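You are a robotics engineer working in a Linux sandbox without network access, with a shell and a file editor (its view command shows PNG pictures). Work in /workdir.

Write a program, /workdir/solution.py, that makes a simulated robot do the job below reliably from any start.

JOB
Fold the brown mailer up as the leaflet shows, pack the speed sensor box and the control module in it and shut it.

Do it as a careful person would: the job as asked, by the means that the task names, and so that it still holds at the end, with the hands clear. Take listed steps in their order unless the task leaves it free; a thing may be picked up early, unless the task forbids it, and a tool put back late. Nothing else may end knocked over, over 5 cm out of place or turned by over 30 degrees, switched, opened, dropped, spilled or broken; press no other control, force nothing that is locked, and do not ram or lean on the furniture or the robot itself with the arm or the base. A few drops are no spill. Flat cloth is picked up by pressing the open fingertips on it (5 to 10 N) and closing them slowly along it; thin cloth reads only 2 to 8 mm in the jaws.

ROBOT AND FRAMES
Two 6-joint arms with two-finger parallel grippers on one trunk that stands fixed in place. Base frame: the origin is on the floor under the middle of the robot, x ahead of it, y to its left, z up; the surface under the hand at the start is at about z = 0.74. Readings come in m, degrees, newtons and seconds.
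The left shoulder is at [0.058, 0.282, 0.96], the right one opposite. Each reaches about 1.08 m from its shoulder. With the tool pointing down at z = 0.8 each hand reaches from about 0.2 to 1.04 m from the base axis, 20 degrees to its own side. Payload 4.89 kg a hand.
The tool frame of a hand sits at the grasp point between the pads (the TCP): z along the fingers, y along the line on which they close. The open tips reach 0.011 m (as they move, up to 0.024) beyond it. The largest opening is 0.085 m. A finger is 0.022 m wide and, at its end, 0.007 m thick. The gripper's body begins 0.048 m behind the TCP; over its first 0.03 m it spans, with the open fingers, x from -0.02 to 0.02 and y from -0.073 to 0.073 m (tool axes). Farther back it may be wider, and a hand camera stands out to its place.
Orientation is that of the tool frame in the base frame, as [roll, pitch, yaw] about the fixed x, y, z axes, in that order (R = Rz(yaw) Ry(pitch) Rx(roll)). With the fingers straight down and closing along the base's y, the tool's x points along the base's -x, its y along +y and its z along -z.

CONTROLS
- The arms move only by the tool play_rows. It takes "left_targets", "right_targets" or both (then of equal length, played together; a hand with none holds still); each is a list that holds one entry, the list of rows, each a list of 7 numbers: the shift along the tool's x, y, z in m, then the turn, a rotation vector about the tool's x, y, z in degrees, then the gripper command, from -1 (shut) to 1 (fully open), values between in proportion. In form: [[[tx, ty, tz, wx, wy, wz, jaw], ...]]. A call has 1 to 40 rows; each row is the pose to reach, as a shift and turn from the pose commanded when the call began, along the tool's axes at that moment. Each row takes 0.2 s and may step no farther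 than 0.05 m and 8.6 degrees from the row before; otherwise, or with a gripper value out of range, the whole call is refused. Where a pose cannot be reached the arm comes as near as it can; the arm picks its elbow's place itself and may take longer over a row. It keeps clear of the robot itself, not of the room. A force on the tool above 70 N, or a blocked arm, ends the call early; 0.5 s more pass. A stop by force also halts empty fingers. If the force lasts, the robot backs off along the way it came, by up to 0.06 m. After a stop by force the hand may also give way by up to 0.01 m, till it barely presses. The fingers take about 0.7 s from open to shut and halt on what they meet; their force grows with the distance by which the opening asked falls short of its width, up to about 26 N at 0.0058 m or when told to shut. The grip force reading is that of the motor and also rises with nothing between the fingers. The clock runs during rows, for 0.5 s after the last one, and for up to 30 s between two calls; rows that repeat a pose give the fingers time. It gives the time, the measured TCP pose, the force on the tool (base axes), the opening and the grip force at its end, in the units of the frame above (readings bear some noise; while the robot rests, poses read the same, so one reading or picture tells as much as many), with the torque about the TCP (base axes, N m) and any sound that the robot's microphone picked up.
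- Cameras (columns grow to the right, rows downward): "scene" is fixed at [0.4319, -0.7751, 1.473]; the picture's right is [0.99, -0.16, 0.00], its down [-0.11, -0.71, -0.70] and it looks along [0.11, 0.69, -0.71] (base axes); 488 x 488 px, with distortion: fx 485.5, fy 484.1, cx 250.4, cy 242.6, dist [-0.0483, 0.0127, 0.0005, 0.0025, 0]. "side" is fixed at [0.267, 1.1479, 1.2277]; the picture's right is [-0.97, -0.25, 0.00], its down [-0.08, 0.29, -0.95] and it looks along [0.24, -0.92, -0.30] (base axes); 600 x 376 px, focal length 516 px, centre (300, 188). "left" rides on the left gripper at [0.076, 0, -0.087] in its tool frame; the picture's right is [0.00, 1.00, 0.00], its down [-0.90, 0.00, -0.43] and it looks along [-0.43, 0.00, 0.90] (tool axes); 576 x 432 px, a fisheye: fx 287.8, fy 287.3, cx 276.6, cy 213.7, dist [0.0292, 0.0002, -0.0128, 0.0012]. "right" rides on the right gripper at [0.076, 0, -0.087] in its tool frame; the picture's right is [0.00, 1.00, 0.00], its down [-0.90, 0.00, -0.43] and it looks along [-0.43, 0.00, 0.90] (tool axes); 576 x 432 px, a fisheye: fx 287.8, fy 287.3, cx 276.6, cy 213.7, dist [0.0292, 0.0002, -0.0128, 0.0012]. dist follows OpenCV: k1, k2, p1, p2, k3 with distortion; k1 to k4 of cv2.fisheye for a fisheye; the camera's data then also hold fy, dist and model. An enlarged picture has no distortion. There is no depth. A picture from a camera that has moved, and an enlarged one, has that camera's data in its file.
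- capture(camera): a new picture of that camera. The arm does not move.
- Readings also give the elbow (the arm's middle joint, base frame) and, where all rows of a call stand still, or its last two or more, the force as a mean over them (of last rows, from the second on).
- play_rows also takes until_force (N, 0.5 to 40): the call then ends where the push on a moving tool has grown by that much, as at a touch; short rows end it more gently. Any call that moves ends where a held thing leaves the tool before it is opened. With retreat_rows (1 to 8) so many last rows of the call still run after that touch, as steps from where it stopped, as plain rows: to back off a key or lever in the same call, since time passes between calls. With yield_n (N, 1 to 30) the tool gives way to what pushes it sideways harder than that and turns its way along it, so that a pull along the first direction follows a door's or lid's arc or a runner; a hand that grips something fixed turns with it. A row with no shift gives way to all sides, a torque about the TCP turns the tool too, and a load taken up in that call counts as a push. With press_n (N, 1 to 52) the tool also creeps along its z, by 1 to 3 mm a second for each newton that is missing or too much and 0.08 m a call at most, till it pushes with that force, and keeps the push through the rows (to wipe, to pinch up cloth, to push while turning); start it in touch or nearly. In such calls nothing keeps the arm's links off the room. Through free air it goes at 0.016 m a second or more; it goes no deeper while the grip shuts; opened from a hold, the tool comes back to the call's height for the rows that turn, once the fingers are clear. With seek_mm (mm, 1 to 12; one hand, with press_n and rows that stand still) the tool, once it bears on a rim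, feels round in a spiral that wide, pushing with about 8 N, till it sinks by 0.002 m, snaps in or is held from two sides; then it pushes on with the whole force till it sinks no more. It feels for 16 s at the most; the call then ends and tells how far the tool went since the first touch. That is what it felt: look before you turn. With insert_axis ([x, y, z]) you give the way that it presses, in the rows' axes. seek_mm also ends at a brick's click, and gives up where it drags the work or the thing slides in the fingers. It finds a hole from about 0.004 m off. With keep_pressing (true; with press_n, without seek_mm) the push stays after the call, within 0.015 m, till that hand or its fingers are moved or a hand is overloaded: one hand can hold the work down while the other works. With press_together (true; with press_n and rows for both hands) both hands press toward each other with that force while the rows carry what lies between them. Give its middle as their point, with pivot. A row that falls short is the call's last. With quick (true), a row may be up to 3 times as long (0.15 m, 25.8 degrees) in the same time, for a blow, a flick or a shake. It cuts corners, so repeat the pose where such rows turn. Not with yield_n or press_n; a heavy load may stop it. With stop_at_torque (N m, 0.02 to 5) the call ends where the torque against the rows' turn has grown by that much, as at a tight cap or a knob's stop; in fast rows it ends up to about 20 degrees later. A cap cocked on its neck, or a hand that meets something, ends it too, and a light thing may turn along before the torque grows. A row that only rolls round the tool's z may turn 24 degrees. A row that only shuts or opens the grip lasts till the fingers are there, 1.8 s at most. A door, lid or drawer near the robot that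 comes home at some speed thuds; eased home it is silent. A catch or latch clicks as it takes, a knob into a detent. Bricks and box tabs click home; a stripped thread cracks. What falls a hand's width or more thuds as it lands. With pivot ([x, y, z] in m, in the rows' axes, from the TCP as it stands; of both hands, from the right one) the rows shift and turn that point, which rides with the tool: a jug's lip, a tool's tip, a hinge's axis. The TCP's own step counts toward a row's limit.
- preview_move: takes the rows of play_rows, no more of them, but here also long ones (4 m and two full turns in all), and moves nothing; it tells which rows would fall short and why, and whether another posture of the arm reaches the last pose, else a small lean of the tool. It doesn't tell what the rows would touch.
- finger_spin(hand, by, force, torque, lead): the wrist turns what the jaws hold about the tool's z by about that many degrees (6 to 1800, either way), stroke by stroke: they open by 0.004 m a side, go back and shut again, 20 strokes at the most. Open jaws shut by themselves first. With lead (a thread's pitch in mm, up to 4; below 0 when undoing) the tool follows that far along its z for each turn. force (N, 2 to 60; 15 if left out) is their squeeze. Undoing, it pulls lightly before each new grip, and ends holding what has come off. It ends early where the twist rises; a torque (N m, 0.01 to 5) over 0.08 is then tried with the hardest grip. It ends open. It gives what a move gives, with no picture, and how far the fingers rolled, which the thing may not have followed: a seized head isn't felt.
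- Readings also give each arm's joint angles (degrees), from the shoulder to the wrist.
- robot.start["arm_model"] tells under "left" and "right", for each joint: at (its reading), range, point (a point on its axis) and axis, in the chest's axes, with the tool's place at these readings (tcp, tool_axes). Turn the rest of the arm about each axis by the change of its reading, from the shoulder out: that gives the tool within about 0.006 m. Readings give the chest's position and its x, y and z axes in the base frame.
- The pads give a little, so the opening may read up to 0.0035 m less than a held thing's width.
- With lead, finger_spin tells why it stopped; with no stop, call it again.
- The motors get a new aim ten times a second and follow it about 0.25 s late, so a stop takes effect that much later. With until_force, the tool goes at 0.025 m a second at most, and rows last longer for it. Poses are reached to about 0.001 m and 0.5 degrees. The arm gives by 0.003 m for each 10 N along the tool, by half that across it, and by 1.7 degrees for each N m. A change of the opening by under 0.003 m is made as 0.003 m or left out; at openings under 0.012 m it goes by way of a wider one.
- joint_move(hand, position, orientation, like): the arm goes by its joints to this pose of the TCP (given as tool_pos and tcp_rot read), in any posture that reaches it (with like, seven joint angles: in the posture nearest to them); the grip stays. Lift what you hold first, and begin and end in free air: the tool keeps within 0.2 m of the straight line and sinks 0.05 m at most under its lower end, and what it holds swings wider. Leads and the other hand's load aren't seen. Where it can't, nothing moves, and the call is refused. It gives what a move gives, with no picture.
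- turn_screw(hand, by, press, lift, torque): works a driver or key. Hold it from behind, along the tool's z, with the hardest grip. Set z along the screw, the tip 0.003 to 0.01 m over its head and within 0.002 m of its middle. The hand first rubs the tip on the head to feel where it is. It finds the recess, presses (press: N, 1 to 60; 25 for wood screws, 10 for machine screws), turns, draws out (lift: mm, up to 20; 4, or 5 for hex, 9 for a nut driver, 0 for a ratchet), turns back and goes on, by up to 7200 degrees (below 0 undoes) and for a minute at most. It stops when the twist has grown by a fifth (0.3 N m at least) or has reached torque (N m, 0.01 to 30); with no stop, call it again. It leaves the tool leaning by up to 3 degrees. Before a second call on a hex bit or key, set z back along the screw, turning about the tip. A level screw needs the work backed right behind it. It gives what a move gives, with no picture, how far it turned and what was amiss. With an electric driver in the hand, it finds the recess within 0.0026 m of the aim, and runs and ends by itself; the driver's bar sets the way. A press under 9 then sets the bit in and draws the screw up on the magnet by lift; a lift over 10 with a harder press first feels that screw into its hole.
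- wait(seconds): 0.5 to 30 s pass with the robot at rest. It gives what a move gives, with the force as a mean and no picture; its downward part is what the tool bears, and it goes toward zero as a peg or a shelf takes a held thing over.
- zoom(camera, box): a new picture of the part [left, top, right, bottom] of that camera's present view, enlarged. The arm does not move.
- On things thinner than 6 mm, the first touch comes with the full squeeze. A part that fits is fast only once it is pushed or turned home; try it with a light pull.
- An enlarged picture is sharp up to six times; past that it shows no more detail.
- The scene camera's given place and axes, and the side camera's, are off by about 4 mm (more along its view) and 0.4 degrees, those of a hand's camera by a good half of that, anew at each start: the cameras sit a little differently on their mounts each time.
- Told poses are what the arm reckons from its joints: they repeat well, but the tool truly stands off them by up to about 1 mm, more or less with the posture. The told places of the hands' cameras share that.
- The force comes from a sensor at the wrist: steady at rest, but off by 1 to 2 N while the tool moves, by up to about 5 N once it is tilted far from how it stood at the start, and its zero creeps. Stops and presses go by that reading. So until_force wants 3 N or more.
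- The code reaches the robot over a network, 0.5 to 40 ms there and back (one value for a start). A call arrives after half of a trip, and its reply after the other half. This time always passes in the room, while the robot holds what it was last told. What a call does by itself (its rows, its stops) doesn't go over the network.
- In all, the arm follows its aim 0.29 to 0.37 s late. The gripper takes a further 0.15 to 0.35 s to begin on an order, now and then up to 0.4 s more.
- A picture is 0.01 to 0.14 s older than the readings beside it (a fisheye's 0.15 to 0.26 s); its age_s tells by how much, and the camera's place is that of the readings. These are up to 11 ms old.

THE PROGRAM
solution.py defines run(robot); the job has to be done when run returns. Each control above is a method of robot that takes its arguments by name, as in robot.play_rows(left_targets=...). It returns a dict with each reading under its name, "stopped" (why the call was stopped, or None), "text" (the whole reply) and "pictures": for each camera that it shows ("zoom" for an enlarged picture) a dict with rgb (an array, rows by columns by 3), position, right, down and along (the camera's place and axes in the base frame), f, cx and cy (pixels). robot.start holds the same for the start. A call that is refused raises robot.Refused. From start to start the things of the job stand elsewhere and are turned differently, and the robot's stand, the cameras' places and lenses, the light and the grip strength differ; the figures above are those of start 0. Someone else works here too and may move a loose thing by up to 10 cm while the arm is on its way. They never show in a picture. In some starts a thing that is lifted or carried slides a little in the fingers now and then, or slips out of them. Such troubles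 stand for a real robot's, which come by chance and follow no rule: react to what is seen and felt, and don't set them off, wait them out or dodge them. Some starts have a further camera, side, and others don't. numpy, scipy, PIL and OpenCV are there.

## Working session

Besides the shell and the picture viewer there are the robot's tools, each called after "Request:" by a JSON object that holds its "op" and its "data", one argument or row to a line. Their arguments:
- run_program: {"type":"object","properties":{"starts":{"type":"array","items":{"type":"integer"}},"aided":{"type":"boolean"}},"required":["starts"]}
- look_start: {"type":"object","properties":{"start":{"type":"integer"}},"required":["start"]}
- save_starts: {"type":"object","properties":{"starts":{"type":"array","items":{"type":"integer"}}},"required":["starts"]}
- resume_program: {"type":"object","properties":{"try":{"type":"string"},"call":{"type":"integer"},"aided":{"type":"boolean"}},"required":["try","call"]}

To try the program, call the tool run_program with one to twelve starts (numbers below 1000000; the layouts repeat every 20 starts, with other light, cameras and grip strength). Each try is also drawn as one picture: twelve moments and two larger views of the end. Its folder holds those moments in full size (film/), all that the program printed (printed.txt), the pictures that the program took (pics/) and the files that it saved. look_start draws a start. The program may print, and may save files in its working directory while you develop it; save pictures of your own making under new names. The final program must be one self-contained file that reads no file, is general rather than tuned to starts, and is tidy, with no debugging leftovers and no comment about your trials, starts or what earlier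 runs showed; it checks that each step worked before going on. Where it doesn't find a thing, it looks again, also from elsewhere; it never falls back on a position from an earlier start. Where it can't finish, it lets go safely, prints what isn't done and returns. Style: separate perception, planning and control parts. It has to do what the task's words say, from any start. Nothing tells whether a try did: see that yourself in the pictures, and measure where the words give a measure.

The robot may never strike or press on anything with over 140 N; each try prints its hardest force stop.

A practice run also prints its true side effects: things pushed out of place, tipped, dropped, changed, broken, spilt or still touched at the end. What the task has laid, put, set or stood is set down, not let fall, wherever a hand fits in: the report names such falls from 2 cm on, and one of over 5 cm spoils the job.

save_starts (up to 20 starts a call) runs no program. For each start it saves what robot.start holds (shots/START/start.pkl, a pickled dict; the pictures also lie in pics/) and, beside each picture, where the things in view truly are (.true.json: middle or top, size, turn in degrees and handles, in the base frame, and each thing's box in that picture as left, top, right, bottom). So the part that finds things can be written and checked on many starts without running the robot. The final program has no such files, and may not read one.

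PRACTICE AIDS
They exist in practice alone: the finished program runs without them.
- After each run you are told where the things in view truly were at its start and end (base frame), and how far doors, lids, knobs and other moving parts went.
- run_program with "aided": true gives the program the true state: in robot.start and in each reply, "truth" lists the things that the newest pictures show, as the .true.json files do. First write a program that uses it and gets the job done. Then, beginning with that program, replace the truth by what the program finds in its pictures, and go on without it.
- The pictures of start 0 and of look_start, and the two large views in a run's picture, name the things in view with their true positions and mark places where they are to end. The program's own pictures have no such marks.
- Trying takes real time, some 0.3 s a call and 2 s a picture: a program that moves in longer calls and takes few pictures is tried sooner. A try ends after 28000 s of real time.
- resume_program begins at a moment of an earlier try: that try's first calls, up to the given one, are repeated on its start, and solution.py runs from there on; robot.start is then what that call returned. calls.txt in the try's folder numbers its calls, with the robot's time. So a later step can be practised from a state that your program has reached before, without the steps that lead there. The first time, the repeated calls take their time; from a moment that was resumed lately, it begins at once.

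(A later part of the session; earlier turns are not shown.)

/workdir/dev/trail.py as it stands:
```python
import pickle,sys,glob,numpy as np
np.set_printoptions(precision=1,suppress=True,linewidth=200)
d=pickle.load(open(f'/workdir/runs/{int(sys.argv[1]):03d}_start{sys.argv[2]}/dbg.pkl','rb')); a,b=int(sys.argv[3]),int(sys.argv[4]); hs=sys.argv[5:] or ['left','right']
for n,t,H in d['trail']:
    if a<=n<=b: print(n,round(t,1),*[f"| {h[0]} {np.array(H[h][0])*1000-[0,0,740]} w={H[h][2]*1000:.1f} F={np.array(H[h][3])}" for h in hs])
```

Request:
{"op": "run_program", "data": {
  "starts": [11,6,12,13,14,15,16,17,18],
  "aided": true
}}

```text
start 11: the program ran to its end; ended at 803 s after 389 calls; force stops 0; side effects: none; picture: runs/052_start11/film.png
truly, at the start (base frame, m): brown mailer middle [0.4, 0.029, 0.741], turned 143.0 degrees; speed sensor box middle [0.449, 0.4, 0.749], turned 177.0 degrees; brown mailer inside top [0.398, 0.026, 0.743], turned 143.0 degrees; control module middle [0.39, -0.314, 0.749], turned -175.0 degrees; brown mailer right front ear middle [0.362, 0.157, 0.741], turned to -0.0 degrees (shut 90.0, open 0.0); brown mailer front wall middle [0.449, 0.094, 0.741], turned to 0.0 degrees (shut 90.0, open 0.0); brown mailer left inner wall middle [0.548, -0.081, 0.741], turned to -0.0 degrees (shut 90.0, open 0.0); brown mailer left wall top middle [0.522, -0.062, 0.741], turned to -0.0 degrees (shut 90.0, open 0.0); brown mailer left outer wall middle [0.495, -0.042, 0.741], turned to -0.0 degrees (shut 90.0, open 0.0); brown mailer left front ear middle [0.534, 0.029, 0.741], turned to -0.0 degrees (shut 90.0, open 0.0); leaflet middle [0.808, 0.071, 0.873], turned -77.0 degrees; brown mailer left back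 ear middle [0.439, -0.099, 0.741], turned to 0.0 degrees (shut 90.0, open 0.0); brown mailer right outer wall middle [0.305, 0.1, 0.741], turned to -0.0 degrees (shut 90.0, open 0.0); brown mailer left lid wing middle [0.383, -0.16, 0.741], turned to 0.0 degrees (shut 90.0, open 0.0); brown mailer right wall top middle [0.279, 0.12, 0.741], turned to -0.0 degrees (shut 90.0, open 0.0); brown mailer right inner wall middle [0.253, 0.139, 0.741], turned to -0.0 degrees (shut 90.0, open 0.0)
truly, at the end (base frame, m): brown mailer middle [0.447, 0.003, 0.741], turned -93.0 degrees; speed sensor box middle [0.443, 0.003, 0.752], turned 87.0 degrees; brown mailer inside top [0.451, 0.003, 0.743], turned -93.0 degrees; control module middle [0.442, 0.001, 0.77], turned -92.0 degrees; brown mailer left wall top middle [0.451, 0.088, 0.802], turned to 88.5 degrees (shut 90.0, open 0.0); brown mailer right wall top middle [0.442, -0.082, 0.802], turned to 87.6 degrees (shut 90.0, open 0.0); brown mailer left back ear middle [0.48, 0.086, 0.77], turned to 89.5 degrees (shut 90.0, open 0.0); brown mailer right back ear middle [0.471, -0.084, 0.77], turned to 89.5 degrees (shut 90.0, open 0.0); brown mailer left outer wall middle [0.452, 0.091, 0.772], turned to 89.5 degrees (shut 90.0, open 0.0); brown mailer left lid wing middle [0.452, 0.075, 0.778], turned to 103.3 degrees (shut 90.0, open 0.0); brown mailer left inner wall middle [0.451, 0.084, 0.773], turned to 90.8 degrees (shut 90.0, open 0.0); brown mailer right outer wall middle [0.442, -0.085, 0.772], turned to 89.5 degrees (shut 90.0, open 0.0); brown mailer right lid wing middle [0.444, -0.069, 0.778], turned to 103.3 degrees (shut 90.0, open 0.0); brown mailer right inner wall middle [0.442, -0.078, 0.773], turned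 to 91.7 degrees (shut 90.0, open 0.0); brown mailer left front ear middle [0.422, 0.09, 0.77], turned to 89.4 degrees (shut 90.0, open 0.0); brown mailer right front ear middle [0.413, -0.08, 0.77], turned to 89.4 degrees (shut 90.0, open 0.0)
truly, parts that move: brown mailer right front ear turns from 90 (shut) to 0 (open) degrees: -0 at the start, -64.7 to 157.8 on the way, 89.4 at the end; brown mailer front wall turns from 90 (shut) to 0 (open) degrees: 0 at the start, 0 to 157.1 on the way, 89.2 at the end; brown mailer left inner wall turns from 90 (shut) to 0 (open) degrees: -0 at the start, -0.1 to 135.7 on the way, 90.8 at the end; brown mailer left wall top turns from 90 (shut) to 0 (open) degrees: -0 at the start, -0 to 90.2 on the way, 88.5 at the end; brown mailer left outer wall turns from 90 (shut) to 0 (open) degrees: -0 at the start, -0.1 to 90.5 on the way, 89.5 at the end; brown mailer left front ear turns from 90 (shut) to 0 (open) degrees: -0 at the start, -64.7 to 157.2 on the way, 89.4 at the end; brown mailer left back ear turns from 90 (shut) to 0 (open) degrees: 0 at the start, -53.1 to 156.8 on the way, 89.5 at the end; brown mailer right outer wall turns from 90 (shut) to 0 (open) degrees: -0 at the start, -0 to 90.6 on the way, 89.5 at the end
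Trouble while trying to lay the blank straight at the table's edge: the control module is not in the fingers.
The mailer is folded, packed and shut.

start 6: the program ran to its end; ended at 752 s after 356 calls; force stops 0; side effects: none; picture: runs/052_start6/film.png
truly, at the start (base frame, m): brown mailer middle [0.637, -0.007, 0.741], turned -25.0 degrees; speed sensor box middle [0.683, 0.387, 0.749], turned -98.0 degrees; brown mailer inside top [0.639, -0.004, 0.743], turned -25.0 degrees; control module middle [0.752, -0.339, 0.749], turned 81.0 degrees; brown mailer right front ear middle [0.701, -0.125, 0.741], turned to -0.0 degrees (shut 90.0, open 0.0); brown mailer left lid wing middle [0.616, 0.181, 0.741], turned to 0.0 degrees (shut 90.0, open 0.0); brown mailer tuck flap middle [0.738, 0.208, 0.741], turned to -0.0 degrees (shut 90.0, open 0.0); brown mailer lid middle [0.706, 0.139, 0.741], turned to -0.0 degrees (shut 90.0, open 0.0); brown mailer left back ear middle [0.574, 0.11, 0.741], turned to 0.0 degrees (shut 90.0, open 0.0); brown mailer front wall middle [0.603, -0.081, 0.741], turned to 0.0 degrees (shut 90.0, open 0.0); brown mailer right inner wall middle [0.805, -0.085, 0.741], turned to -0.0 degrees (shut 90.0, open 0.0); brown mailer right wall top middle [0.775, -0.072, 0.741], turned to -0.0 degrees (shut 90.0, open 0.0); brown mailer right outer wall middle [0.745, -0.057, 0.741], turned to -0.0 degrees (shut 90.0, open 0.0); brown mailer back wall middle [0.672, 0.067, 0.741], turned to -0.0 degrees (shut 90.0, open 0.0); brown mailer left outer wall middle [0.53, 0.043, 0.741], turned to -0.0 degrees (shut 90.0, open 0.0); brown mailer left wall top middle [0.5, 0.057, 0.741], turned to -0.0 degrees (shut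 90.0, open 0.0)
truly, at the end (base frame, m): brown mailer middle [0.534, 0.005, 0.741], turned -95.0 degrees; speed sensor box middle [0.53, 0.005, 0.752], turned -93.0 degrees; brown mailer inside top [0.538, 0.005, 0.743], turned -95.0 degrees; control module middle [0.528, 0.004, 0.77], turned 86.0 degrees; brown mailer left wall top middle [0.541, 0.09, 0.802], turned to 84.8 degrees (shut 90.0, open 0.0); brown mailer right wall top middle [0.527, -0.08, 0.802], turned to 86.5 degrees (shut 90.0, open 0.0); brown mailer left back ear middle [0.569, 0.088, 0.77], turned to 89.5 degrees (shut 90.0, open 0.0); brown mailer left outer wall middle [0.541, 0.093, 0.772], turned to 89.6 degrees (shut 90.0, open 0.0); brown mailer left lid wing middle [0.541, 0.077, 0.778], turned to 103.3 degrees (shut 90.0, open 0.0); brown mailer left inner wall middle [0.54, 0.086, 0.773], turned to 94.5 degrees (shut 90.0, open 0.0); brown mailer right back ear middle [0.555, -0.082, 0.77], turned to 89.5 degrees (shut 90.0, open 0.0); brown mailer right outer wall middle [0.526, -0.083, 0.772], turned to 89.5 degrees (shut 90.0, open 0.0); brown mailer right lid wing middle [0.529, -0.067, 0.778], turned to 103.3 degrees (shut 90.0, open 0.0); brown mailer right inner wall middle [0.527, -0.076, 0.773], turned to 92.8 degrees (shut 90.0, open 0.0); brown mailer left front ear middle [0.511, 0.092, 0.77], turned to 89.4 degrees (shut 90.0, open 0.0); brown mailer right front ear middle [0.497, -0.077, 0.77], turned to 89.4 degrees (shut 90.0, open 0.0)
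truly, parts that move: brown mailer right front ear turns from 90 (shut) to 0 (open) degrees: -0 at the start, -65.6 to 160.3 on the way, 89.4 at the end; brown mailer left lid wing turns from 90 (shut) to 0 (open) degrees: 0 at the start, -0.1 to 172 on the way, 103.3 at the end; brown mailer tuck flap turns from 90 (shut) to 0 (open) degrees: -0 at the start, -0 to 88.4 on the way, 88.2 at the end; brown mailer lid turns from 90 (shut) to 0 (open) degrees: -0 at the start, -79.9 to 91.4 on the way, 91.4 at the end; brown mailer left back ear turns from 90 (shut) to 0 (open) degrees: 0 at the start, -52.8 to 155.2 on the way, 89.5 at the end; brown mailer front wall turns from 90 (shut) to 0 (open) degrees: 0 at the start, 0 to 157.4 on the way, 89.2 at the end; brown mailer right inner wall turns from 90 (shut) to 0 (open) degrees: -0 at the start, -0.1 to 139.2 on the way, 92.8 at the end; brown mailer right wall top turns from 90 (shut) to 0 (open) degrees: -0 at the start, -0 to 87.9 on the way, 86.5 at the end
The mailer is folded, packed and shut.

start 12: the program ran to its end; ended at 816 s after 387 calls; force stops 0; side effects: none; picture: runs/052_start12/film.png
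truly, at the start (base frame, m): brown mailer middle [0.504, 0.015, 0.741], turned 37.0 degrees; speed sensor box middle [0.523, 0.305, 0.749], turned -62.0 degrees; brown mailer inside top [0.501, 0.018, 0.743], turned 37.0 degrees; control module middle [0.434, -0.23, 0.749], turned 99.0 degrees; brown mailer front wall middle [0.553, -0.049, 0.741], turned to 0.0 degrees (shut 90.0, open 0.0); brown mailer left front ear middle [0.467, -0.114, 0.741], turned to -0.0 degrees (shut 90.0, open 0.0); brown mailer right front ear middle [0.638, 0.017, 0.741], turned to -0.0 degrees (shut 90.0, open 0.0); brown mailer right inner wall middle [0.65, 0.127, 0.741], turned to -0.0 degrees (shut 90.0, open 0.0); brown mailer right wall top middle [0.624, 0.107, 0.741], turned to -0.0 degrees (shut 90.0, open 0.0); brown mailer right back ear middle [0.54, 0.144, 0.741], turned to 0.0 degrees (shut 90.0, open 0.0); brown mailer right lid wing middle [0.484, 0.203, 0.741], turned to 0.0 degrees (shut 90.0, open 0.0); brown mailer right outer wall middle [0.598, 0.087, 0.741], turned to -0.0 degrees (shut 90.0, open 0.0); brown mailer left outer wall middle [0.41, -0.057, 0.741], turned to -0.0 degrees (shut 90.0, open 0.0); brown mailer left wall top middle [0.383, -0.077, 0.741], turned to -0.0 degrees (shut 90.0, open 0.0); leaflet middle [0.937, 0.033, 0.873], turned -79.0 degrees; brown mailer left inner wall middle [0.357, -0.097, 0.741], turned to -0.0 degrees (shut 90.0, open 0.0)
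truly, at the end (base frame, m): brown mailer middle [0.453, 0.004, 0.741], turned -90.0 degrees; speed sensor box middle [0.449, 0.005, 0.752], turned -90.0 degrees; brown mailer inside top [0.457, 0.004, 0.743], turned -90.0 degrees; control module middle [0.449, 0.003, 0.77], turned 91.0 degrees; brown mailer left wall top middle [0.452, 0.089, 0.801], turned to 93.5 degrees (shut 90.0, open 0.0); brown mailer right wall top middle [0.453, -0.081, 0.802], turned to 90.1 degrees (shut 90.0, open 0.0); brown mailer left back ear middle [0.48, 0.089, 0.77], turned to 89.5 degrees (shut 90.0, open 0.0); brown mailer right back ear middle [0.481, -0.081, 0.77], turned to 89.5 degrees (shut 90.0, open 0.0); brown mailer left outer wall middle [0.452, 0.093, 0.772], turned to 89.6 degrees (shut 90.0, open 0.0); brown mailer left lid wing middle [0.453, 0.076, 0.778], turned to 103.3 degrees (shut 90.0, open 0.0); brown mailer left inner wall middle [0.452, 0.085, 0.772], turned to 85.8 degrees (shut 90.0, open 0.0); brown mailer right outer wall middle [0.453, -0.084, 0.772], turned to 89.5 degrees (shut 90.0, open 0.0); brown mailer right lid wing middle [0.454, -0.068, 0.778], turned to 103.1 degrees (shut 90.0, open 0.0); brown mailer right inner wall middle [0.453, -0.077, 0.772], turned to 89.2 degrees (shut 90.0, open 0.0); brown mailer left front ear middle [0.423, 0.089, 0.77], turned to 89.4 degrees (shut 90.0, open 0.0); brown mailer right front ear middle [0.424, -0.081, 0.77], turned to 89.4 degrees (shut 90.0, open 0.0)
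truly, parts that move: brown mailer front wall turns from 90 (shut) to 0 (open) degrees: 0 at the start, 0 to 156.1 on the way, 89.2 at the end; brown mailer left front ear turns from 90 (shut) to 0 (open) degrees: -0 at the start, -61.5 to 158.1 on the way, 89.4 at the end; brown mailer right front ear turns from 90 (shut) to 0 (open) degrees: -0 at the start, -61.5 to 159.2 on the way, 89.4 at the end; brown mailer right inner wall turns from 90 (shut) to 0 (open) degrees: -0 at the start, -0.1 to 138.5 on the way, 89.2 at the end; brown mailer right wall top turns from 90 (shut) to 0 (open) degrees: -0 at the start, -0 to 91.5 on the way, 90.1 at the end; brown mailer right back ear turns from 90 (shut) to 0 (open) degrees: 0 at the start, -54.5 to 156.1 on the way, 89.5 at the end; brown mailer right lid wing turns from 90 (shut) to 0 (open) degrees: 0 at the start, 0 to 172 on the way, 103.1 at the end; brown mailer right outer wall turns from 90 (shut) to 0 (open) degrees: -0 at the start, -0 to 90.5 on the way, 89.5 at the end
The mailer is folded, packed and shut.

start 13: the program ran to its end; ended at 888 s after 421 calls; force stops 0; side effects: none; picture: runs/052_start13/film.png
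truly, at the start (base frame, m): brown mailer middle [0.589, 0.038, 0.741], turned -163.0 degrees; speed sensor box middle [0.514, 0.411, 0.749], turned -72.0 degrees; brown mailer inside top [0.591, 0.034, 0.743], turned -163.0 degrees; control module middle [0.567, -0.241, 0.749], turned -47.0 degrees; brown mailer right lid wing middle [0.542, -0.146, 0.741], turned to 0.0 degrees (shut 90.0, open 0.0); brown mailer right back ear middle [0.51, -0.07, 0.741], turned to 0.0 degrees (shut 90.0, open 0.0); brown mailer lid middle [0.637, -0.117, 0.741], turned to -0.0 degrees (shut 90.0, open 0.0); brown mailer back wall middle [0.613, -0.04, 0.741], turned to -0.0 degrees (shut 90.0, open 0.0); brown mailer tuck flap middle [0.659, -0.189, 0.741], turned to -0.0 degrees (shut 90.0, open 0.0); brown mailer right outer wall middle [0.476, 0.003, 0.741], turned to -0.0 degrees (shut 90.0, open 0.0); brown mailer right wall top middle [0.444, -0.007, 0.741], turned to -0.0 degrees (shut 90.0, open 0.0); brown mailer right inner wall middle [0.413, -0.016, 0.741], turned to -0.0 degrees (shut 90.0, open 0.0); brown mailer left lid wing middle [0.731, -0.088, 0.741], turned to 0.0 degrees (shut 90.0, open 0.0); brown mailer left back ear middle [0.716, -0.007, 0.741], turned to 0.0 degrees (shut 90.0, open 0.0); brown mailer right front ear middle [0.463, 0.083, 0.741], turned to -0.0 degrees (shut 90.0, open 0.0); brown mailer front wall middle [0.566, 0.115, 0.741], turned to 0.0 degrees (shut 90.0, open 0.0)
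truly, at the end (base frame, m): brown mailer middle [0.451, 0.011, 0.741], turned -93.0 degrees; speed sensor box middle [0.446, 0.012, 0.752], turned -94.0 degrees; brown mailer inside top [0.455, 0.01, 0.743], turned -93.0 degrees; control module middle [0.447, 0.01, 0.77], turned -94.0 degrees; brown mailer left wall top middle [0.455, 0.096, 0.802], turned to 87.3 degrees (shut 90.0, open 0.0); brown mailer right wall top middle [0.446, -0.074, 0.802], turned to 81.6 degrees (shut 90.0, open 0.0); brown mailer left back ear middle [0.483, 0.094, 0.77], turned to 89.5 degrees (shut 90.0, open 0.0); brown mailer left outer wall middle [0.455, 0.099, 0.772], turned to 89.5 degrees (shut 90.0, open 0.0); brown mailer left lid wing middle [0.456, 0.083, 0.778], turned to 103.2 degrees (shut 90.0, open 0.0); brown mailer right back ear middle [0.474, -0.076, 0.77], turned to 89.5 degrees (shut 90.0, open 0.0); brown mailer left inner wall middle [0.455, 0.092, 0.773], turned to 92.0 degrees (shut 90.0, open 0.0); brown mailer right outer wall middle [0.446, -0.078, 0.772], turned to 89.6 degrees (shut 90.0, open 0.0); brown mailer right inner wall middle [0.446, -0.071, 0.773], turned to 97.6 degrees (shut 90.0, open 0.0); brown mailer right lid wing middle [0.448, -0.061, 0.778], turned to 103.2 degrees (shut 90.0, open 0.0); brown mailer left front ear middle [0.426, 0.097, 0.77], turned to 89.4 degrees (shut 90.0, open 0.0); brown mailer lid middle [0.451, 0.011, 0.799], turned to 91.4 degrees (shut 90.0, open 0.0)
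truly, parts that move: brown mailer right lid wing turns from 90 (shut) to 0 (open) degrees: 0 at the start, 0 to 172 on the way, 103.2 at the end; brown mailer right back ear turns from 90 (shut) to 0 (open) degrees: 0 at the start, -54.3 to 156.1 on the way, 89.5 at the end; brown mailer lid turns from 90 (shut) to 0 (open) degrees: -0 at the start, -80 to 91.4 on the way, 91.4 at the end; brown mailer back wall turns from 90 (shut) to 0 (open) degrees: -0 at the start, -0 to 156.2 on the way, 91.2 at the end; brown mailer tuck flap turns from 90 (shut) to 0 (open) degrees: -0 at the start, -0 to 115.6 on the way, 88.2 at the end; brown mailer right outer wall turns from 90 (shut) to 0 (open) degrees: -0 at the start, -0 to 90.5 on the way, 89.6 at the end; brown mailer right wall top turns from 90 (shut) to 0 (open) degrees: -0 at the start, -0 to 83.5 on the way, 81.6 at the end; brown mailer right inner wall turns from 90 (shut) to 0 (open) degrees: -0 at the start, -0.1 to 137.9 on the way, 97.6 at the end
The control module slipped from the fingers.
Trouble while trying to pack the control module: the control module is not in the mailer.
Trouble while trying to shut the lid: the lid is not shut.
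The mailer is folded, packed and shut.

start 14: the program ran to its end; ended at 808 s after 404 calls; force stops 0; side effects: none; picture: runs/052_start14/film.png
truly, at the start (base frame, m): brown mailer middle [0.483, -0.047, 0.741], turned 1.0 degrees; speed sensor box middle [0.44, 0.324, 0.749], turned 142.0 degrees; brown mailer inside top [0.483, -0.043, 0.743], turned 1.0 degrees; control module middle [0.497, -0.255, 0.749], turned 48.0 degrees; brown mailer tuck flap middle [0.479, 0.19, 0.741], turned to -0.0 degrees (shut 90.0, open 0.0); brown mailer lid middle [0.48, 0.114, 0.741], turned to -0.0 degrees (shut 90.0, open 0.0); brown mailer front wall middle [0.484, -0.129, 0.741], turned to 0.0 degrees (shut 90.0, open 0.0); brown mailer right lid wing middle [0.579, 0.116, 0.741], turned to 0.0 degrees (shut 90.0, open 0.0); brown mailer right front ear middle [0.592, -0.126, 0.741], turned to -0.0 degrees (shut 90.0, open 0.0); brown mailer left lid wing middle [0.382, 0.112, 0.741], turned to 0.0 degrees (shut 90.0, open 0.0); brown mailer left front ear middle [0.377, -0.129, 0.741], turned to -0.0 degrees (shut 90.0, open 0.0); brown mailer back wall middle [0.482, 0.034, 0.741], turned to -0.0 degrees (shut 90.0, open 0.0); brown mailer right back ear middle [0.589, 0.034, 0.741], turned to 0.0 degrees (shut 90.0, open 0.0); brown mailer right outer wall middle [0.602, -0.045, 0.741], turned to -0.0 degrees (shut 90.0, open 0.0); brown mailer right wall top middle [0.635, -0.045, 0.741], turned to -0.0 degrees (shut 90.0, open 0.0); brown mailer left back ear middle [0.374, 0.031, 0.741], turned to 0.0 degrees (shut 90.0, open 0.0)
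truly, at the end (base frame, m): brown mailer middle [0.446, 0.004, 0.741], turned -93.0 degrees; speed sensor box middle [0.444, 0.004, 0.752], turned 86.0 degrees; brown mailer inside top [0.45, 0.004, 0.743], turned -93.0 degrees; control module middle [0.442, 0.004, 0.77], turned 87.0 degrees; brown mailer left wall top middle [0.451, 0.089, 0.802], turned to 87.7 degrees (shut 90.0, open 0.0); brown mailer right wall top middle [0.442, -0.081, 0.802], turned to 88.4 degrees (shut 90.0, open 0.0); brown mailer left back ear middle [0.479, 0.088, 0.77], turned to 89.4 degrees (shut 90.0, open 0.0); brown mailer left outer wall middle [0.451, 0.093, 0.772], turned to 89.5 degrees (shut 90.0, open 0.0); brown mailer right back ear middle [0.47, -0.082, 0.77], turned to 89.5 degrees (shut 90.0, open 0.0); brown mailer left lid wing middle [0.452, 0.076, 0.778], turned to 103.3 degrees (shut 90.0, open 0.0); brown mailer left inner wall middle [0.451, 0.086, 0.773], turned to 91.6 degrees (shut 90.0, open 0.0); brown mailer right outer wall middle [0.441, -0.084, 0.772], turned to 89.5 degrees (shut 90.0, open 0.0); brown mailer right lid wing middle [0.444, -0.068, 0.778], turned to 103.3 degrees (shut 90.0, open 0.0); brown mailer right inner wall middle [0.442, -0.077, 0.773], turned to 90.9 degrees (shut 90.0, open 0.0); brown mailer left front ear middle [0.422, 0.091, 0.77], turned to 89.4 degrees (shut 90.0, open 0.0); brown mailer right front ear middle [0.412, -0.079, 0.77], turned to 89.4 degrees (shut 90.0, open 0.0)
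truly, parts that move: brown mailer tuck flap turns from 90 (shut) to 0 (open) degrees: -0 at the start, -0 to 88.2 on the way, 88.2 at the end; brown mailer lid turns from 90 (shut) to 0 (open) degrees: -0 at the start, -79.1 to 91.4 on the way, 91.4 at the end; brown mailer front wall turns from 90 (shut) to 0 (open) degrees: 0 at the start, 0 to 156.1 on the way, 89.2 at the end; brown mailer right lid wing turns from 90 (shut) to 0 (open) degrees: 0 at the start, 0 to 172 on the way, 103.3 at the end; brown mailer right front ear turns from 90 (shut) to 0 (open) degrees: -0 at the start, -61.2 to 159.7 on the way, 89.4 at the end; brown mailer left lid wing turns from 90 (shut) to 0 (open) degrees: 0 at the start, -0.2 to 172 on the way, 103.3 at the end; brown mailer left front ear turns from 90 (shut) to 0 (open) degrees: -0 at the start, -61.2 to 159.6 on the way, 89.4 at the end; brown mailer back wall turns from 90 (shut) to 0 (open) degrees: -0 at the start, -0 to 155.6 on the way, 91.2 at the end
Trouble while trying to lay the blank straight at the table's edge: it slipped from the fingers.
The mailer is folded, packed and shut.

start 15: the program ran to its end; ended at 759 s after 364 calls; force stops 0; side effects: none; picture: runs/052_start15/film.png
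truly, at the start (base frame, m): brown mailer middle [0.585, 0.058, 0.741], turned -135.0 degrees; speed sensor box middle [0.565, 0.294, 0.749], turned -162.0 degrees; brown mailer inside top [0.588, 0.055, 0.743], turned -135.0 degrees; control module middle [0.488, -0.354, 0.749], turned 166.0 degrees; brown mailer right lid wing middle [0.628, -0.127, 0.741], turned to 0.0 degrees (shut 90.0, open 0.0); brown mailer left inner wall middle [0.716, 0.187, 0.741], turned to -0.0 degrees (shut 90.0, open 0.0); brown mailer left wall top middle [0.693, 0.165, 0.741], turned to -0.0 degrees (shut 90.0, open 0.0); brown mailer left front ear middle [0.605, 0.19, 0.741], turned to -0.0 degrees (shut 90.0, open 0.0); brown mailer left outer wall middle [0.669, 0.141, 0.741], turned to -0.0 degrees (shut 90.0, open 0.0); brown mailer right back ear middle [0.565, -0.075, 0.741], turned to 0.0 degrees (shut 90.0, open 0.0); brown mailer tuck flap middle [0.752, -0.111, 0.741], turned to -0.0 degrees (shut 90.0, open 0.0); brown mailer lid middle [0.698, -0.057, 0.741], turned to -0.0 degrees (shut 90.0, open 0.0); brown mailer left back ear middle [0.718, 0.076, 0.741], turned to 0.0 degrees (shut 90.0, open 0.0); brown mailer back wall middle [0.642, 0.0, 0.741], turned to -0.0 degrees (shut 90.0, open 0.0); brown mailer right wall top middle [0.477, -0.049, 0.741], turned to -0.0 degrees (shut 90.0, open 0.0); brown mailer right inner wall middle [0.454, -0.072, 0.741], turned to -0.0 degrees (shut 90.0, open 0.0)
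truly, at the end (base frame, m): brown mailer middle [0.456, 0.003, 0.741], turned -89.0 degrees; speed sensor box middle [0.453, 0.002, 0.752], turned 91.0 degrees; brown mailer inside top [0.46, 0.003, 0.743], turned -89.0 degrees; control module middle [0.453, 0.005, 0.77], turned -89.0 degrees; brown mailer left wall top middle [0.455, 0.089, 0.802], turned to 87.4 degrees (shut 90.0, open 0.0); brown mailer right wall top middle [0.457, -0.082, 0.802], turned to 83.2 degrees (shut 90.0, open 0.0); brown mailer left back ear middle [0.483, 0.089, 0.77], turned to 89.5 degrees (shut 90.0, open 0.0); brown mailer right back ear middle [0.486, -0.081, 0.77], turned to 89.5 degrees (shut 90.0, open 0.0); brown mailer left outer wall middle [0.455, 0.092, 0.772], turned to 89.5 degrees (shut 90.0, open 0.0); brown mailer right outer wall middle [0.457, -0.085, 0.772], turned to 89.6 degrees (shut 90.0, open 0.0); brown mailer left lid wing middle [0.456, 0.075, 0.778], turned to 103.3 degrees (shut 90.0, open 0.0); brown mailer left inner wall middle [0.455, 0.085, 0.773], turned to 91.9 degrees (shut 90.0, open 0.0); brown mailer right inner wall middle [0.457, -0.078, 0.773], turned to 96.1 degrees (shut 90.0, open 0.0); brown mailer right lid wing middle [0.458, -0.069, 0.778], turned to 103.1 degrees (shut 90.0, open 0.0); brown mailer left front ear middle [0.425, 0.088, 0.77], turned to 89.4 degrees (shut 90.0, open 0.0); brown mailer right front ear middle [0.428, -0.082, 0.77], turned to 89.4 degrees (shut 90.0, open 0.0)
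truly, parts that move: brown mailer right lid wing turns from 90 (shut) to 0 (open) degrees: 0 at the start, 0 to 172 on the way, 103.1 at the end; brown mailer left inner wall turns from 90 (shut) to 0 (open) degrees: -0 at the start, -0.1 to 136.7 on the way, 91.9 at the end; brown mailer left wall top turns from 90 (shut) to 0 (open) degrees: -0 at the start, -0 to 88.8 on the way, 87.4 at the end; brown mailer left front ear turns from 90 (shut) to 0 (open) degrees: -0 at the start, -69 to 156.4 on the way, 89.4 at the end; brown mailer left outer wall turns from 90 (shut) to 0 (open) degrees: -0 at the start, -0.1 to 90.5 on the way, 89.5 at the end; brown mailer right back ear turns from 90 (shut) to 0 (open) degrees: 0 at the start, -52.4 to 155.7 on the way, 89.5 at the end; brown mailer tuck flap turns from 90 (shut) to 0 (open) degrees: -0 at the start, -0 to 88.1 on the way, 88.1 at the end; brown mailer lid turns from 90 (shut) to 0 (open) degrees: -0 at the start, -80.1 to 91.5 on the way, 91.5 at the end
The mailer is folded, packed and shut.

start 16: the program ran to its end; ended at 815 s after 393 calls; force stops 0; side effects: none; picture: runs/052_start16/film.png
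truly, at the start (base frame, m): brown mailer middle [0.574, -0.046, 0.741], turned 50.0 degrees; speed sensor box middle [0.57, 0.24, 0.749], turned 31.0 degrees; brown mailer inside top [0.571, -0.043, 0.743], turned 50.0 degrees; control module middle [0.63, -0.322, 0.749], turned 115.0 degrees; brown mailer right lid wing middle [0.514, 0.134, 0.741], turned to 0.0 degrees (shut 90.0, open 0.0); brown mailer right back ear middle [0.582, 0.088, 0.741], turned to 0.0 degrees (shut 90.0, open 0.0); brown mailer lid middle [0.451, 0.058, 0.741], turned to -0.0 degrees (shut 90.0, open 0.0); brown mailer tuck flap middle [0.392, 0.107, 0.741], turned to -0.0 degrees (shut 90.0, open 0.0); brown mailer back wall middle [0.512, 0.007, 0.741], turned to -0.0 degrees (shut 90.0, open 0.0); brown mailer right wall top middle [0.672, 0.071, 0.741], turned to -0.0 degrees (shut 90.0, open 0.0); brown mailer right outer wall middle [0.65, 0.045, 0.741], turned to -0.0 degrees (shut 90.0, open 0.0); brown mailer right inner wall middle [0.693, 0.095, 0.741], turned to -0.0 degrees (shut 90.0, open 0.0); brown mailer left front ear middle [0.567, -0.18, 0.741], turned to -0.0 degrees (shut 90.0, open 0.0); brown mailer left lid wing middle [0.387, -0.018, 0.741], turned to 0.0 degrees (shut 90.0, open 0.0); brown mailer front wall middle [0.637, -0.098, 0.741], turned to 0.0 degrees (shut 90.0, open 0.0); brown mailer right front ear middle [0.705, -0.015, 0.741], turned to -0.0 degrees (shut 90.0, open 0.0)
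truly, at the end (base frame, m): brown mailer middle [0.445, 0.012, 0.741], turned -96.0 degrees; speed sensor box middle [0.443, 0.011, 0.752], turned -95.0 degrees; brown mailer inside top [0.449, 0.011, 0.743], turned -96.0 degrees; control module middle [0.44, 0.011, 0.77], turned 84.0 degrees; brown mailer left wall top middle [0.453, 0.096, 0.802], turned to 89.6 degrees (shut 90.0, open 0.0); brown mailer right wall top middle [0.437, -0.073, 0.802], turned to 82.1 degrees (shut 90.0, open 0.0); brown mailer left back ear middle [0.482, 0.094, 0.77], turned to 89.5 degrees (shut 90.0, open 0.0); brown mailer left outer wall middle [0.454, 0.1, 0.772], turned to 89.5 degrees (shut 90.0, open 0.0); brown mailer left lid wing middle [0.453, 0.083, 0.778], turned to 103.3 degrees (shut 90.0, open 0.0); brown mailer left inner wall middle [0.453, 0.093, 0.772], turned to 89.7 degrees (shut 90.0, open 0.0); brown mailer right back ear middle [0.465, -0.076, 0.77], turned to 89.5 degrees (shut 90.0, open 0.0); brown mailer left front ear middle [0.424, 0.099, 0.77], turned to 89.4 degrees (shut 90.0, open 0.0); brown mailer right outer wall middle [0.437, -0.077, 0.772], turned to 89.6 degrees (shut 90.0, open 0.0); brown mailer right lid wing middle [0.439, -0.06, 0.778], turned to 103.3 degrees (shut 90.0, open 0.0); brown mailer right inner wall middle [0.437, -0.069, 0.773], turned to 97.1 degrees (shut 90.0, open 0.0); brown mailer lid middle [0.446, 0.012, 0.799], turned to 91.4 degrees (shut 90.0, open 0.0)
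truly, parts that move: brown mailer right lid wing turns from 90 (shut) to 0 (open) degrees: 0 at the start, 0 to 172 on the way, 103.3 at the end; brown mailer right back ear turns from 90 (shut) to 0 (open) degrees: 0 at the start, -55.2 to 152.9 on the way, 89.5 at the end; brown mailer lid turns from 90 (shut) to 0 (open) degrees: -0 at the start, -80.1 to 91.5 on the way, 91.4 at the end; brown mailer tuck flap turns from 90 (shut) to 0 (open) degrees: -0 at the start, -0 to 88.8 on the way, 88.1 at the end; brown mailer back wall turns from 90 (shut) to 0 (open) degrees: -0 at the start, -0 to 156.4 on the way, 91.2 at the end; brown mailer right wall top turns from 90 (shut) to 0 (open) degrees: -0 at the start, -0 to 83.5 on the way, 82.1 at the end; brown mailer right outer wall turns from 90 (shut) to 0 (open) degrees: -0 at the start, -0 to 90.5 on the way, 89.6 at the end; brown mailer right inner wall turns from 90 (shut) to 0 (open) degrees: -0 at the start, -0.1 to 137 on the way, 97.1 at the end
The mailer is folded, packed and shut.

start 17: the program ran to its end; ended at 800 s after 396 calls; force stops 0; side effects: none; picture: runs/052_start17/film.png
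truly, at the start (base frame, m): brown mailer middle [0.665, 0.01, 0.741], turned 59.0 degrees; speed sensor box middle [0.668, 0.228, 0.749], turned -56.0 degrees; brown mailer inside top [0.662, 0.012, 0.743], turned 59.0 degrees; control module middle [0.639, -0.448, 0.749], turned 168.0 degrees; brown mailer right lid wing middle [0.579, 0.178, 0.741], turned to 0.0 degrees (shut 90.0, open 0.0); brown mailer left inner wall middle [0.569, -0.148, 0.741], turned to -0.0 degrees (shut 90.0, open 0.0); brown mailer right back ear middle [0.653, 0.143, 0.741], turned to 0.0 degrees (shut 90.0, open 0.0); brown mailer right inner wall middle [0.761, 0.167, 0.741], turned to -0.0 degrees (shut 90.0, open 0.0); brown mailer right wall top middle [0.744, 0.139, 0.741], turned to -0.0 degrees (shut 90.0, open 0.0); brown mailer left front ear middle [0.678, -0.124, 0.741], turned to -0.0 degrees (shut 90.0, open 0.0); brown mailer left wall top middle [0.586, -0.12, 0.741], turned to -0.0 degrees (shut 90.0, open 0.0); brown mailer right outer wall middle [0.727, 0.111, 0.741], turned to -0.0 degrees (shut 90.0, open 0.0); brown mailer left outer wall middle [0.604, -0.092, 0.741], turned to -0.0 degrees (shut 90.0, open 0.0); brown mailer lid middle [0.527, 0.093, 0.741], turned to -0.0 degrees (shut 90.0, open 0.0); brown mailer back wall middle [0.595, 0.052, 0.741], turned to -0.0 degrees (shut 90.0, open 0.0); brown mailer tuck flap middle [0.462, 0.133, 0.741], turned to -0.0 degrees (shut 90.0, open 0.0)
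truly, at the end (base frame, m): brown mailer middle [0.537, 0.001, 0.741], turned -91.0 degrees; speed sensor box middle [0.534, -0.001, 0.752], turned -91.0 degrees; brown mailer inside top [0.541, 0.001, 0.743], turned -91.0 degrees; control module middle [0.534, 0.001, 0.77], turned -92.0 degrees; brown mailer left wall top middle [0.539, 0.087, 0.802], turned to 85.6 degrees (shut 90.0, open 0.0); brown mailer right wall top middle [0.535, -0.084, 0.802], turned to 84.4 degrees (shut 90.0, open 0.0); brown mailer left back ear middle [0.567, 0.086, 0.77], turned to 89.5 degrees (shut 90.0, open 0.0); brown mailer right back ear middle [0.563, -0.084, 0.77], turned to 89.5 degrees (shut 90.0, open 0.0); brown mailer left outer wall middle [0.539, 0.09, 0.772], turned to 89.5 degrees (shut 90.0, open 0.0); brown mailer left lid wing middle [0.54, 0.073, 0.778], turned to 103.3 degrees (shut 90.0, open 0.0); brown mailer left inner wall middle [0.539, 0.083, 0.773], turned to 93.7 degrees (shut 90.0, open 0.0); brown mailer right outer wall middle [0.535, -0.087, 0.772], turned to 89.6 degrees (shut 90.0, open 0.0); brown mailer right lid wing middle [0.536, -0.071, 0.778], turned to 103.2 degrees (shut 90.0, open 0.0); brown mailer right inner wall middle [0.535, -0.08, 0.773], turned to 94.9 degrees (shut 90.0, open 0.0); brown mailer left front ear middle [0.509, 0.087, 0.77], turned to 89.4 degrees (shut 90.0, open 0.0); brown mailer right front ear middle [0.505, -0.083, 0.77], turned to 89.4 degrees (shut 90.0, open 0.0)
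truly, parts that move: brown mailer right lid wing turns from 90 (shut) to 0 (open) degrees: 0 at the start, 0 to 172 on the way, 103.2 at the end; brown mailer left inner wall turns from 90 (shut) to 0 (open) degrees: -0 at the start, -0.1 to 138.7 on the way, 93.7 at the end; brown mailer right back ear turns from 90 (shut) to 0 (open) degrees: 0 at the start, -50.6 to 153.3 on the way, 89.5 at the end; brown mailer right inner wall turns from 90 (shut) to 0 (open) degrees: -0 at the start, -0.1 to 138.2 on the way, 94.9 at the end; brown mailer right wall top turns from 90 (shut) to 0 (open) degrees: -0 at the start, -0 to 85.7 on the way, 84.4 at the end; brown mailer left front ear turns from 90 (shut) to 0 (open) degrees: -0 at the start, -66.9 to 158.3 on the way, 89.4 at the end; brown mailer left wall top turns from 90 (shut) to 0 (open) degrees: -0 at the start, -0 to 87.1 on the way, 85.6 at the end; brown mailer right outer wall turns from 90 (shut) to 0 (open) degrees: -0 at the start, -0 to 90.5 on the way, 89.6 at the end
Trouble while trying to pack the speed sensor box: the fingers met something beside the speed sensor box.
The mailer is folded, packed and shut.

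start 18: the program ran to its end; ended at 799 s after 383 calls; force stops 0; side effects: none; picture: runs/052_start18/film.png
truly, at the start (base frame, m): brown mailer middle [0.6, 0.026, 0.741], turned 56.0 degrees; speed sensor box middle [0.706, 0.351, 0.749], turned -49.0 degrees; brown mailer inside top [0.597, 0.028, 0.743], turned 56.0 degrees; control module middle [0.483, -0.299, 0.749], turned 88.0 degrees; brown mailer right lid wing middle [0.521, 0.198, 0.741], turned to 0.0 degrees (shut 90.0, open 0.0); brown mailer left front ear middle [0.607, -0.108, 0.741], turned to -0.0 degrees (shut 90.0, open 0.0); brown mailer right back ear middle [0.594, 0.16, 0.741], turned to 0.0 degrees (shut 90.0, open 0.0); brown mailer right wall top middle [0.685, 0.152, 0.741], turned to -0.0 degrees (shut 90.0, open 0.0); brown mailer right inner wall middle [0.703, 0.179, 0.741], turned to -0.0 degrees (shut 90.0, open 0.0); brown mailer right outer wall middle [0.666, 0.125, 0.741], turned to -0.0 degrees (shut 90.0, open 0.0); brown mailer lid middle [0.466, 0.116, 0.741], turned to -0.0 degrees (shut 90.0, open 0.0); brown mailer left inner wall middle [0.497, -0.127, 0.741], turned to -0.0 degrees (shut 90.0, open 0.0); brown mailer back wall middle [0.532, 0.072, 0.741], turned to -0.0 degrees (shut 90.0, open 0.0); brown mailer left wall top middle [0.515, -0.1, 0.741], turned to -0.0 degrees (shut 90.0, open 0.0); brown mailer left outer wall middle [0.534, -0.072, 0.741], turned to -0.0 degrees (shut 90.0, open 0.0); brown mailer tuck flap middle [0.403, 0.159, 0.741], turned to -0.0 degrees (shut 90.0, open 0.0)
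truly, at the end (base frame, m): brown mailer middle [0.487, 0.004, 0.741], turned -87.0 degrees; speed sensor box middle [0.482, 0.002, 0.752], turned -86.0 degrees; brown mailer inside top [0.491, 0.004, 0.743], turned -87.0 degrees; control module middle [0.482, 0.005, 0.77], turned 93.0 degrees; brown mailer left wall top middle [0.483, 0.089, 0.802], turned to 82.9 degrees (shut 90.0, open 0.0); brown mailer right wall top middle [0.491, -0.081, 0.802], turned to 83.9 degrees (shut 90.0, open 0.0); brown mailer left back ear middle [0.512, 0.091, 0.77], turned to 89.5 degrees (shut 90.0, open 0.0); brown mailer right back ear middle [0.519, -0.079, 0.77], turned to 89.5 degrees (shut 90.0, open 0.0); brown mailer left outer wall middle [0.483, 0.093, 0.772], turned to 89.6 degrees (shut 90.0, open 0.0); brown mailer right outer wall middle [0.491, -0.084, 0.772], turned to 89.6 degrees (shut 90.0, open 0.0); brown mailer left lid wing middle [0.485, 0.076, 0.778], turned to 103.3 degrees (shut 90.0, open 0.0); brown mailer left inner wall middle [0.484, 0.086, 0.773], turned to 96.4 degrees (shut 90.0, open 0.0); brown mailer right inner wall middle [0.491, -0.077, 0.773], turned to 95.3 degrees (shut 90.0, open 0.0); brown mailer right lid wing middle [0.491, -0.068, 0.778], turned to 103.3 degrees (shut 90.0, open 0.0); brown mailer right front ear middle [0.461, -0.082, 0.77], turned to 89.4 degrees (shut 90.0, open 0.0); brown mailer left front ear middle [0.454, 0.088, 0.77], turned to 89.4 degrees (shut 90.0, open 0.0)
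truly, parts that move: brown mailer right lid wing turns from 90 (shut) to 0 (open) degrees: 0 at the start, 0 to 172 on the way, 103.3 at the end; brown mailer left front ear turns from 90 (shut) to 0 (open) degrees: -0 at the start, -65.3 to 158 on the way, 89.4 at the end; brown mailer right back ear turns from 90 (shut) to 0 (open) degrees: 0 at the start, -56.2 to 155.3 on the way, 89.5 at the end; brown mailer right wall top turns from 90 (shut) to 0 (open) degrees: -0 at the start, -0 to 85.3 on the way, 83.9 at the end; brown mailer right inner wall turns from 90 (shut) to 0 (open) degrees: -0 at the start, -0.1 to 136 on the way, 95.3 at the end; brown mailer right outer wall turns from 90 (shut) to 0 (open) degrees: -0 at the start, -0 to 90.5 on the way, 89.6 at the end; brown mailer lid turns from 90 (shut) to 0 (open) degrees: -0 at the start, -80 to 91.4 on the way, 91.4 at the end; brown mailer left inner wall turns from 90 (shut) to 0 (open) degrees: -0 at the start, -0.1 to 135.7 on the way, 96.4 at the end
The mailer is folded, packed and shut.
```

```bash
cd /workdir; cp -r src src_v4; sed -n '/13 bend/,$p' runs/052_start13/log.txt | cut -c1-200; echo; python3 dev/trail.py 52 13 318 350 right | cut -c1-200; echo; python3 dev/trail.py 52 13 385 421 | cut -c1-200
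```

```text
13 bend the lid back t=640 F=5
  [316] look at [-1.   2.1] 0.4 mis 0.000 err [-0.   1.8] 0.1
14 pack the speed sensor  t=670 F=5
   [323] NOTE stopped in row 9 (right hand): the held thing left the tool; the commanded pose is now the measured one
The control module slipped from the fingers.
Trouble while trying to pack the control module: the control module is not in the mailer.
  [332] look at [-0.7  2. ] 0.4 mis 0.000 err [0.3 1.7] 0.1
  [340] edge 411.0 at [-0.7  2. ] 0.4 mis 0.000 err [0.3 1.7] 0.1
  [357] look at [-0.8  1.9] 0.4 mis 0.000 err [0.2 1.5] 0.0
15 pack the control modul t=743 F=4
  [382] look at [-6.8  4.3] -3.3 mis 0.000 err [0.1 1.6] 0.3 lid=-36/-37 tuck=56/57 Lwing=110/104 Rwing=107/104
16 fold the wings and the t=810 F=10
   [390] NOTE stopped in row 15 (left hand): the held thing left the tool; the commanded pose is now the measured one
   [394] NOTE stopped in row 7 (right hand): the held thing left the tool; the commanded pose is now the measured one
  [400] look at [-10.7 -35.5] -3.1 mis 0.000 err [0.  0.2] -0.1 lid=38/37 tuck=68/68 Rtop=90/82!
Trouble while trying to shut the lid: the lid is not shut.
  [403] look at [-10.6 -35.6] -3.1 mis 0.001 err [0.1 0. ] -0.2 Rtop=90/82!
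   [416] NOTE stopped in row 4 (left hand): the held thing left the tool; the commanded pose is now the measured one
  [421] look at [-10.7 -35.4] -3.1 mis 0.000 err [ 0.3 -0.1] -0.2 lid=91/91 tuck=88 Rtop=90/82!
17 shut the lid t=888 F=36
The mailer is folded, packed and shut.

319 676.8 | r [ 551.6 -385.1   60.8] w=76.2 F=[-0.2  0.2  0.2]
320 678.9 | r [ 551.1 -385.1   26.4] w=76.2 F=[-0.1  0.6  0.2]
321 681.0 | r [ 551.1 -385.1   26.5] w=49.9 F=[-0.2  0.5  0.1]
322 682.1 | r [ 551.1 -385.2   37.8] w=49.9 F=[-0.6  0.4 -1.1]
323 684.9 | r [ 485.9 -188.    39.4] w=44.8 F=[0.3 0.1 2.4]
324 686.4 | r [ 486.  -188.    79.7] w=44.8 F=[-0.5  0.1 -0.1]
325 689.9 | r [483.1   0.8 153.2] w=84.8 F=[-0.6  0.6  0.7]
327 691.2 | r [483.2   0.7 153.4] w=84.8 F=[-0.6  0.2  0.2]
328 692.7 | r [483.2   0.9 173.6] w=84.8 F=[-0.5  0.1 -0.1]
329 694.0 | r [483.1   0.8 233.4] w=84.8 F=[-0.7  0.3  0.2]
330 698.1 | r [ 591.2 -209.7  276.7] w=84.8 F=[-4.   0.7 -1.4]
333 703.8 | r [ 551.5 -384.7  137.1] w=84.8 F=[-0.5 -0.4  0.2]
335 709.5 | r [ 527.  -219.8  257.5] w=84.8 F=[-0.7  2.4 -1.9]
338 711.7 | r [ 576.1 -219.1  283. ] w=84.8 F=[-0.8  0.3 -0.2]
341 719.5 | r [ 492.4 -210.9  136.6] w=84.8 F=[-0.7  0.2  0.2]
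343 721.7 | r [ 491.9 -211.6   62.1] w=76.2 F=[-0.3  0.1  0.2]
344 723.8 | r [ 491.5 -211.4   27.1] w=76.2 F=[-0.5  0.5  0.1]
345 726.1 | r [ 491.3 -211.4   27.1] w=49.9 F=[-0.3  0.2 -0.1]
346 727.2 | r [ 492.  -212.    38.9] w=49.9 F=[-1.1  0.3 -1.5]
347 728.1 | r [ 484.6 -189.1   38.6] w=49.9 F=[-0.8 -0.1 -0.8]
349 731.1 | r [482.7   0.6  98.9] w=49.9 F=[-0.5 -0.1 -1.3]
350 733.8 | r [483.1   0.2  49.7] w=49.9 F=[-0.5  0.2 -1.2]

385 816.2 | l [495.7 105.4  89.7] w=49.9 F=[ 1.5 -0.1 -1.7] | r [ 590.7 -209.7  275.9] w=85.1 F=[-3.9  0.9 -1.4]
386 818.3 | l [495.9 105.6  80.7] w=50.6 F=[-0.7  0.2  8.8] | r [ 590.4 -209.7  276. ] w=85.1 F=[-4.3  1.  -1.6]
387 819.4 | l [496.3 105.5  80.4] w=51.2 F=[-1.9  0.3 16.4] | r [ 590.3 -209.7  276.1] w=85.1 F=[-4.3  0.6 -1.6]
388 823.7 | l [496.3 105.6  80.4] w=51.2 F=[-2.  -0.1 16.6] | r [582.1 -32.  208.4] w=80.3 F=[-2.3  2.2 -1.3]
389 825.2 | l [496.4 105.6  80.3] w=51.2 F=[-1.8  0.2 16.7] | r [582.5 -32.1 138.6] w=80.3 F=[-2.5  2.5 -1.6]
390 829.7 | l [497.  106.2  81. ] w=50.6 F=[ 1.2 -0.3 -0.3] | r [475.2 -10.8 156.3] w=63.7 F=[ 1.8 -0.4  8.1]
391 831.9 | l [496.6 106.2  81. ] w=50.6 F=[0.3 2.  2.1] | r [472.9 -10.5 152.8] w=64.3 F=[ 5.8 -0.2 16.6]
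392 837.9 | l [496.8 106.1  81.2] w=49.9 F=[1.7 0.9 1.1] | r [427.1  -5.9  90.2] w=57.9 F=[-4.3 -0.8 31. ]
393 839.0 | l [496.7 106.1  81.3] w=49.9 F=[1.6 1.  0.9] | r [427.2  -5.7  89.2] w=57.9 F=[-5.8 -1.9 35.6]
394 841.5 | l [496.8 105.9  81.2] w=49.9 F=[ 1.9  0.6 -0.2] | r [425.8  -7.  133.9] w=49.9 F=[-2.   0.   0.5]
395 842.8 | l [496.9 105.9  81.4] w=49.9 F=[ 1.8  0.6 -0.5] | r [429.7  -6.5 148.9] w=49.9 F=[-2.  -0.9 -0.3]
396 844.3 | l [496.3 105.8  96.9] w=49.9 F=[ 1.9  0.5 -1.3] | r [429.6  -6.6 148.8] w=49.9 F=[-1.8 -1.2  0.1]
397 845.6 | l [497.1 105.9 167.4] w=49.9 F=[ 1.7 -0.1 -1. ] | r [429.6  -6.6 148.8] w=49.9 F=[-1.8 -1.1  0.3]
398 849.9 | l [591.8 209.8 276.8] w=84.8 F=[ 1.9  1.2 -2.4] | r [ 592.1 -209.6  276.4] w=84.8 F=[-4.2  0.9 -1.7]
401 851.7 | l [591.6 209.8 276.9] w=84.8 F=[ 1.9  1.2 -2.1] | r [ 590.  -209.8  276.8] w=84.8 F=[-4.3  0.5 -1.1]
404 856.4 | l [456.6 109.1 132.2] w=49.9 F=[ 1.9  0.3 -0.6] | r [ 589.8 -209.7  276.9] w=84.8 F=[-4.2  0.8 -1.4]
406 857.8 | l [456.4 109.2  90. ] w=49.9 F=[ 1.4  1.3 -1.3] | r [ 589.9 -209.7  276.9] w=84.8 F=[-4.1  0.5 -1.3]
407 859.9 | l [456.8 109.   80.8] w=50.9 F=[0.7 0.5 7.5] | r [ 589.7 -209.7  276.9] w=84.8 F=[-4.4  0.6 -1.2]
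408 861.0 | l [457.1 109.   80.4] w=51.2 F=[ 0.  -0.3 16.5] | r [ 589.6 -209.8  277. ] w=84.8 F=[-4.1  1.1 -1.5]
409 861.9 | l [457.2 109.   80.3] w=51.5 F=[ 0.2 -0.4 18.7] | r [ 589.6 -209.8  277. ] w=84.8 F=[-4.   0.4 -1.5]
410 865.9 | l [457.2 109.   80.3] w=51.5 F=[ 0.2 -0.5 19. ] | r [439.5  -7.2 247.6] w=80.0 F=[-2.7  2.5 -1.7]
411 867.4 | l [457.2 109.   80.3] w=51.5 F=[ 0.2 -0.2 19.3] | r [440.   -7.4 177.7] w=80.0 F=[-2.5  2.4 -1.4]
412 871.1 | l [457.2 109.1  80.3] w=51.5 F=[ 0.4  0.  18.4] | r [429.2  -6.5 147.9] w=56.0 F=[-1.8  0.7 -0.5]
413 877.0 | l [457.3 109.1  80.3] w=51.5 F=[ 0.5 -0.2 18.7] | r [389.9  -3.4  79.2] w=50.6 F=[ 0.  -0.7  3.4]
414 878.1 | l [457.3 109.1  80.3] w=51.2 F=[ 0.9 -0.2 18.4] | r [390.4  -3.1  78.1] w=50.9 F=[-1.1 -0.7 11.7]
415 880.4 | l [457.3 109.1  80.3] w=51.5 F=[ 1.  -0.1 18.4] | r [389.   -3.1 148.1] w=49.9 F=[-1.7 -0.9 -0.2]
416 881.7 | l [455.9 108.9  88. ] w=49.9 F=[ 1.5  0.1 -1.5] | r [389.2  -3.1 147.8] w=49.9 F=[-1.6 -0.9 -0.2]
417 882.6 | l [456.  109.1  87.9] w=49.9 F=[ 1.5 -0.2 -1.6] | r [389.3  -3.1 147.8] w=49.9 F=[-2.  -0.7 -0.1]
418 883.9 | l [455.5 109.4 158.7] w=49.9 F=[ 0.7  0.2 -1.3] | r [389.2  -3.  147.8] w=49.9 F=[-1.7 -0.9  0. ]
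419 888.2 | l [590.1 210.6 277. ] w=84.8 F=[ 1.6  0.1 -1.8] | r [ 589.  -210.8  275.5] w=85.1 F=[-4.5  1.  -1. ]
```

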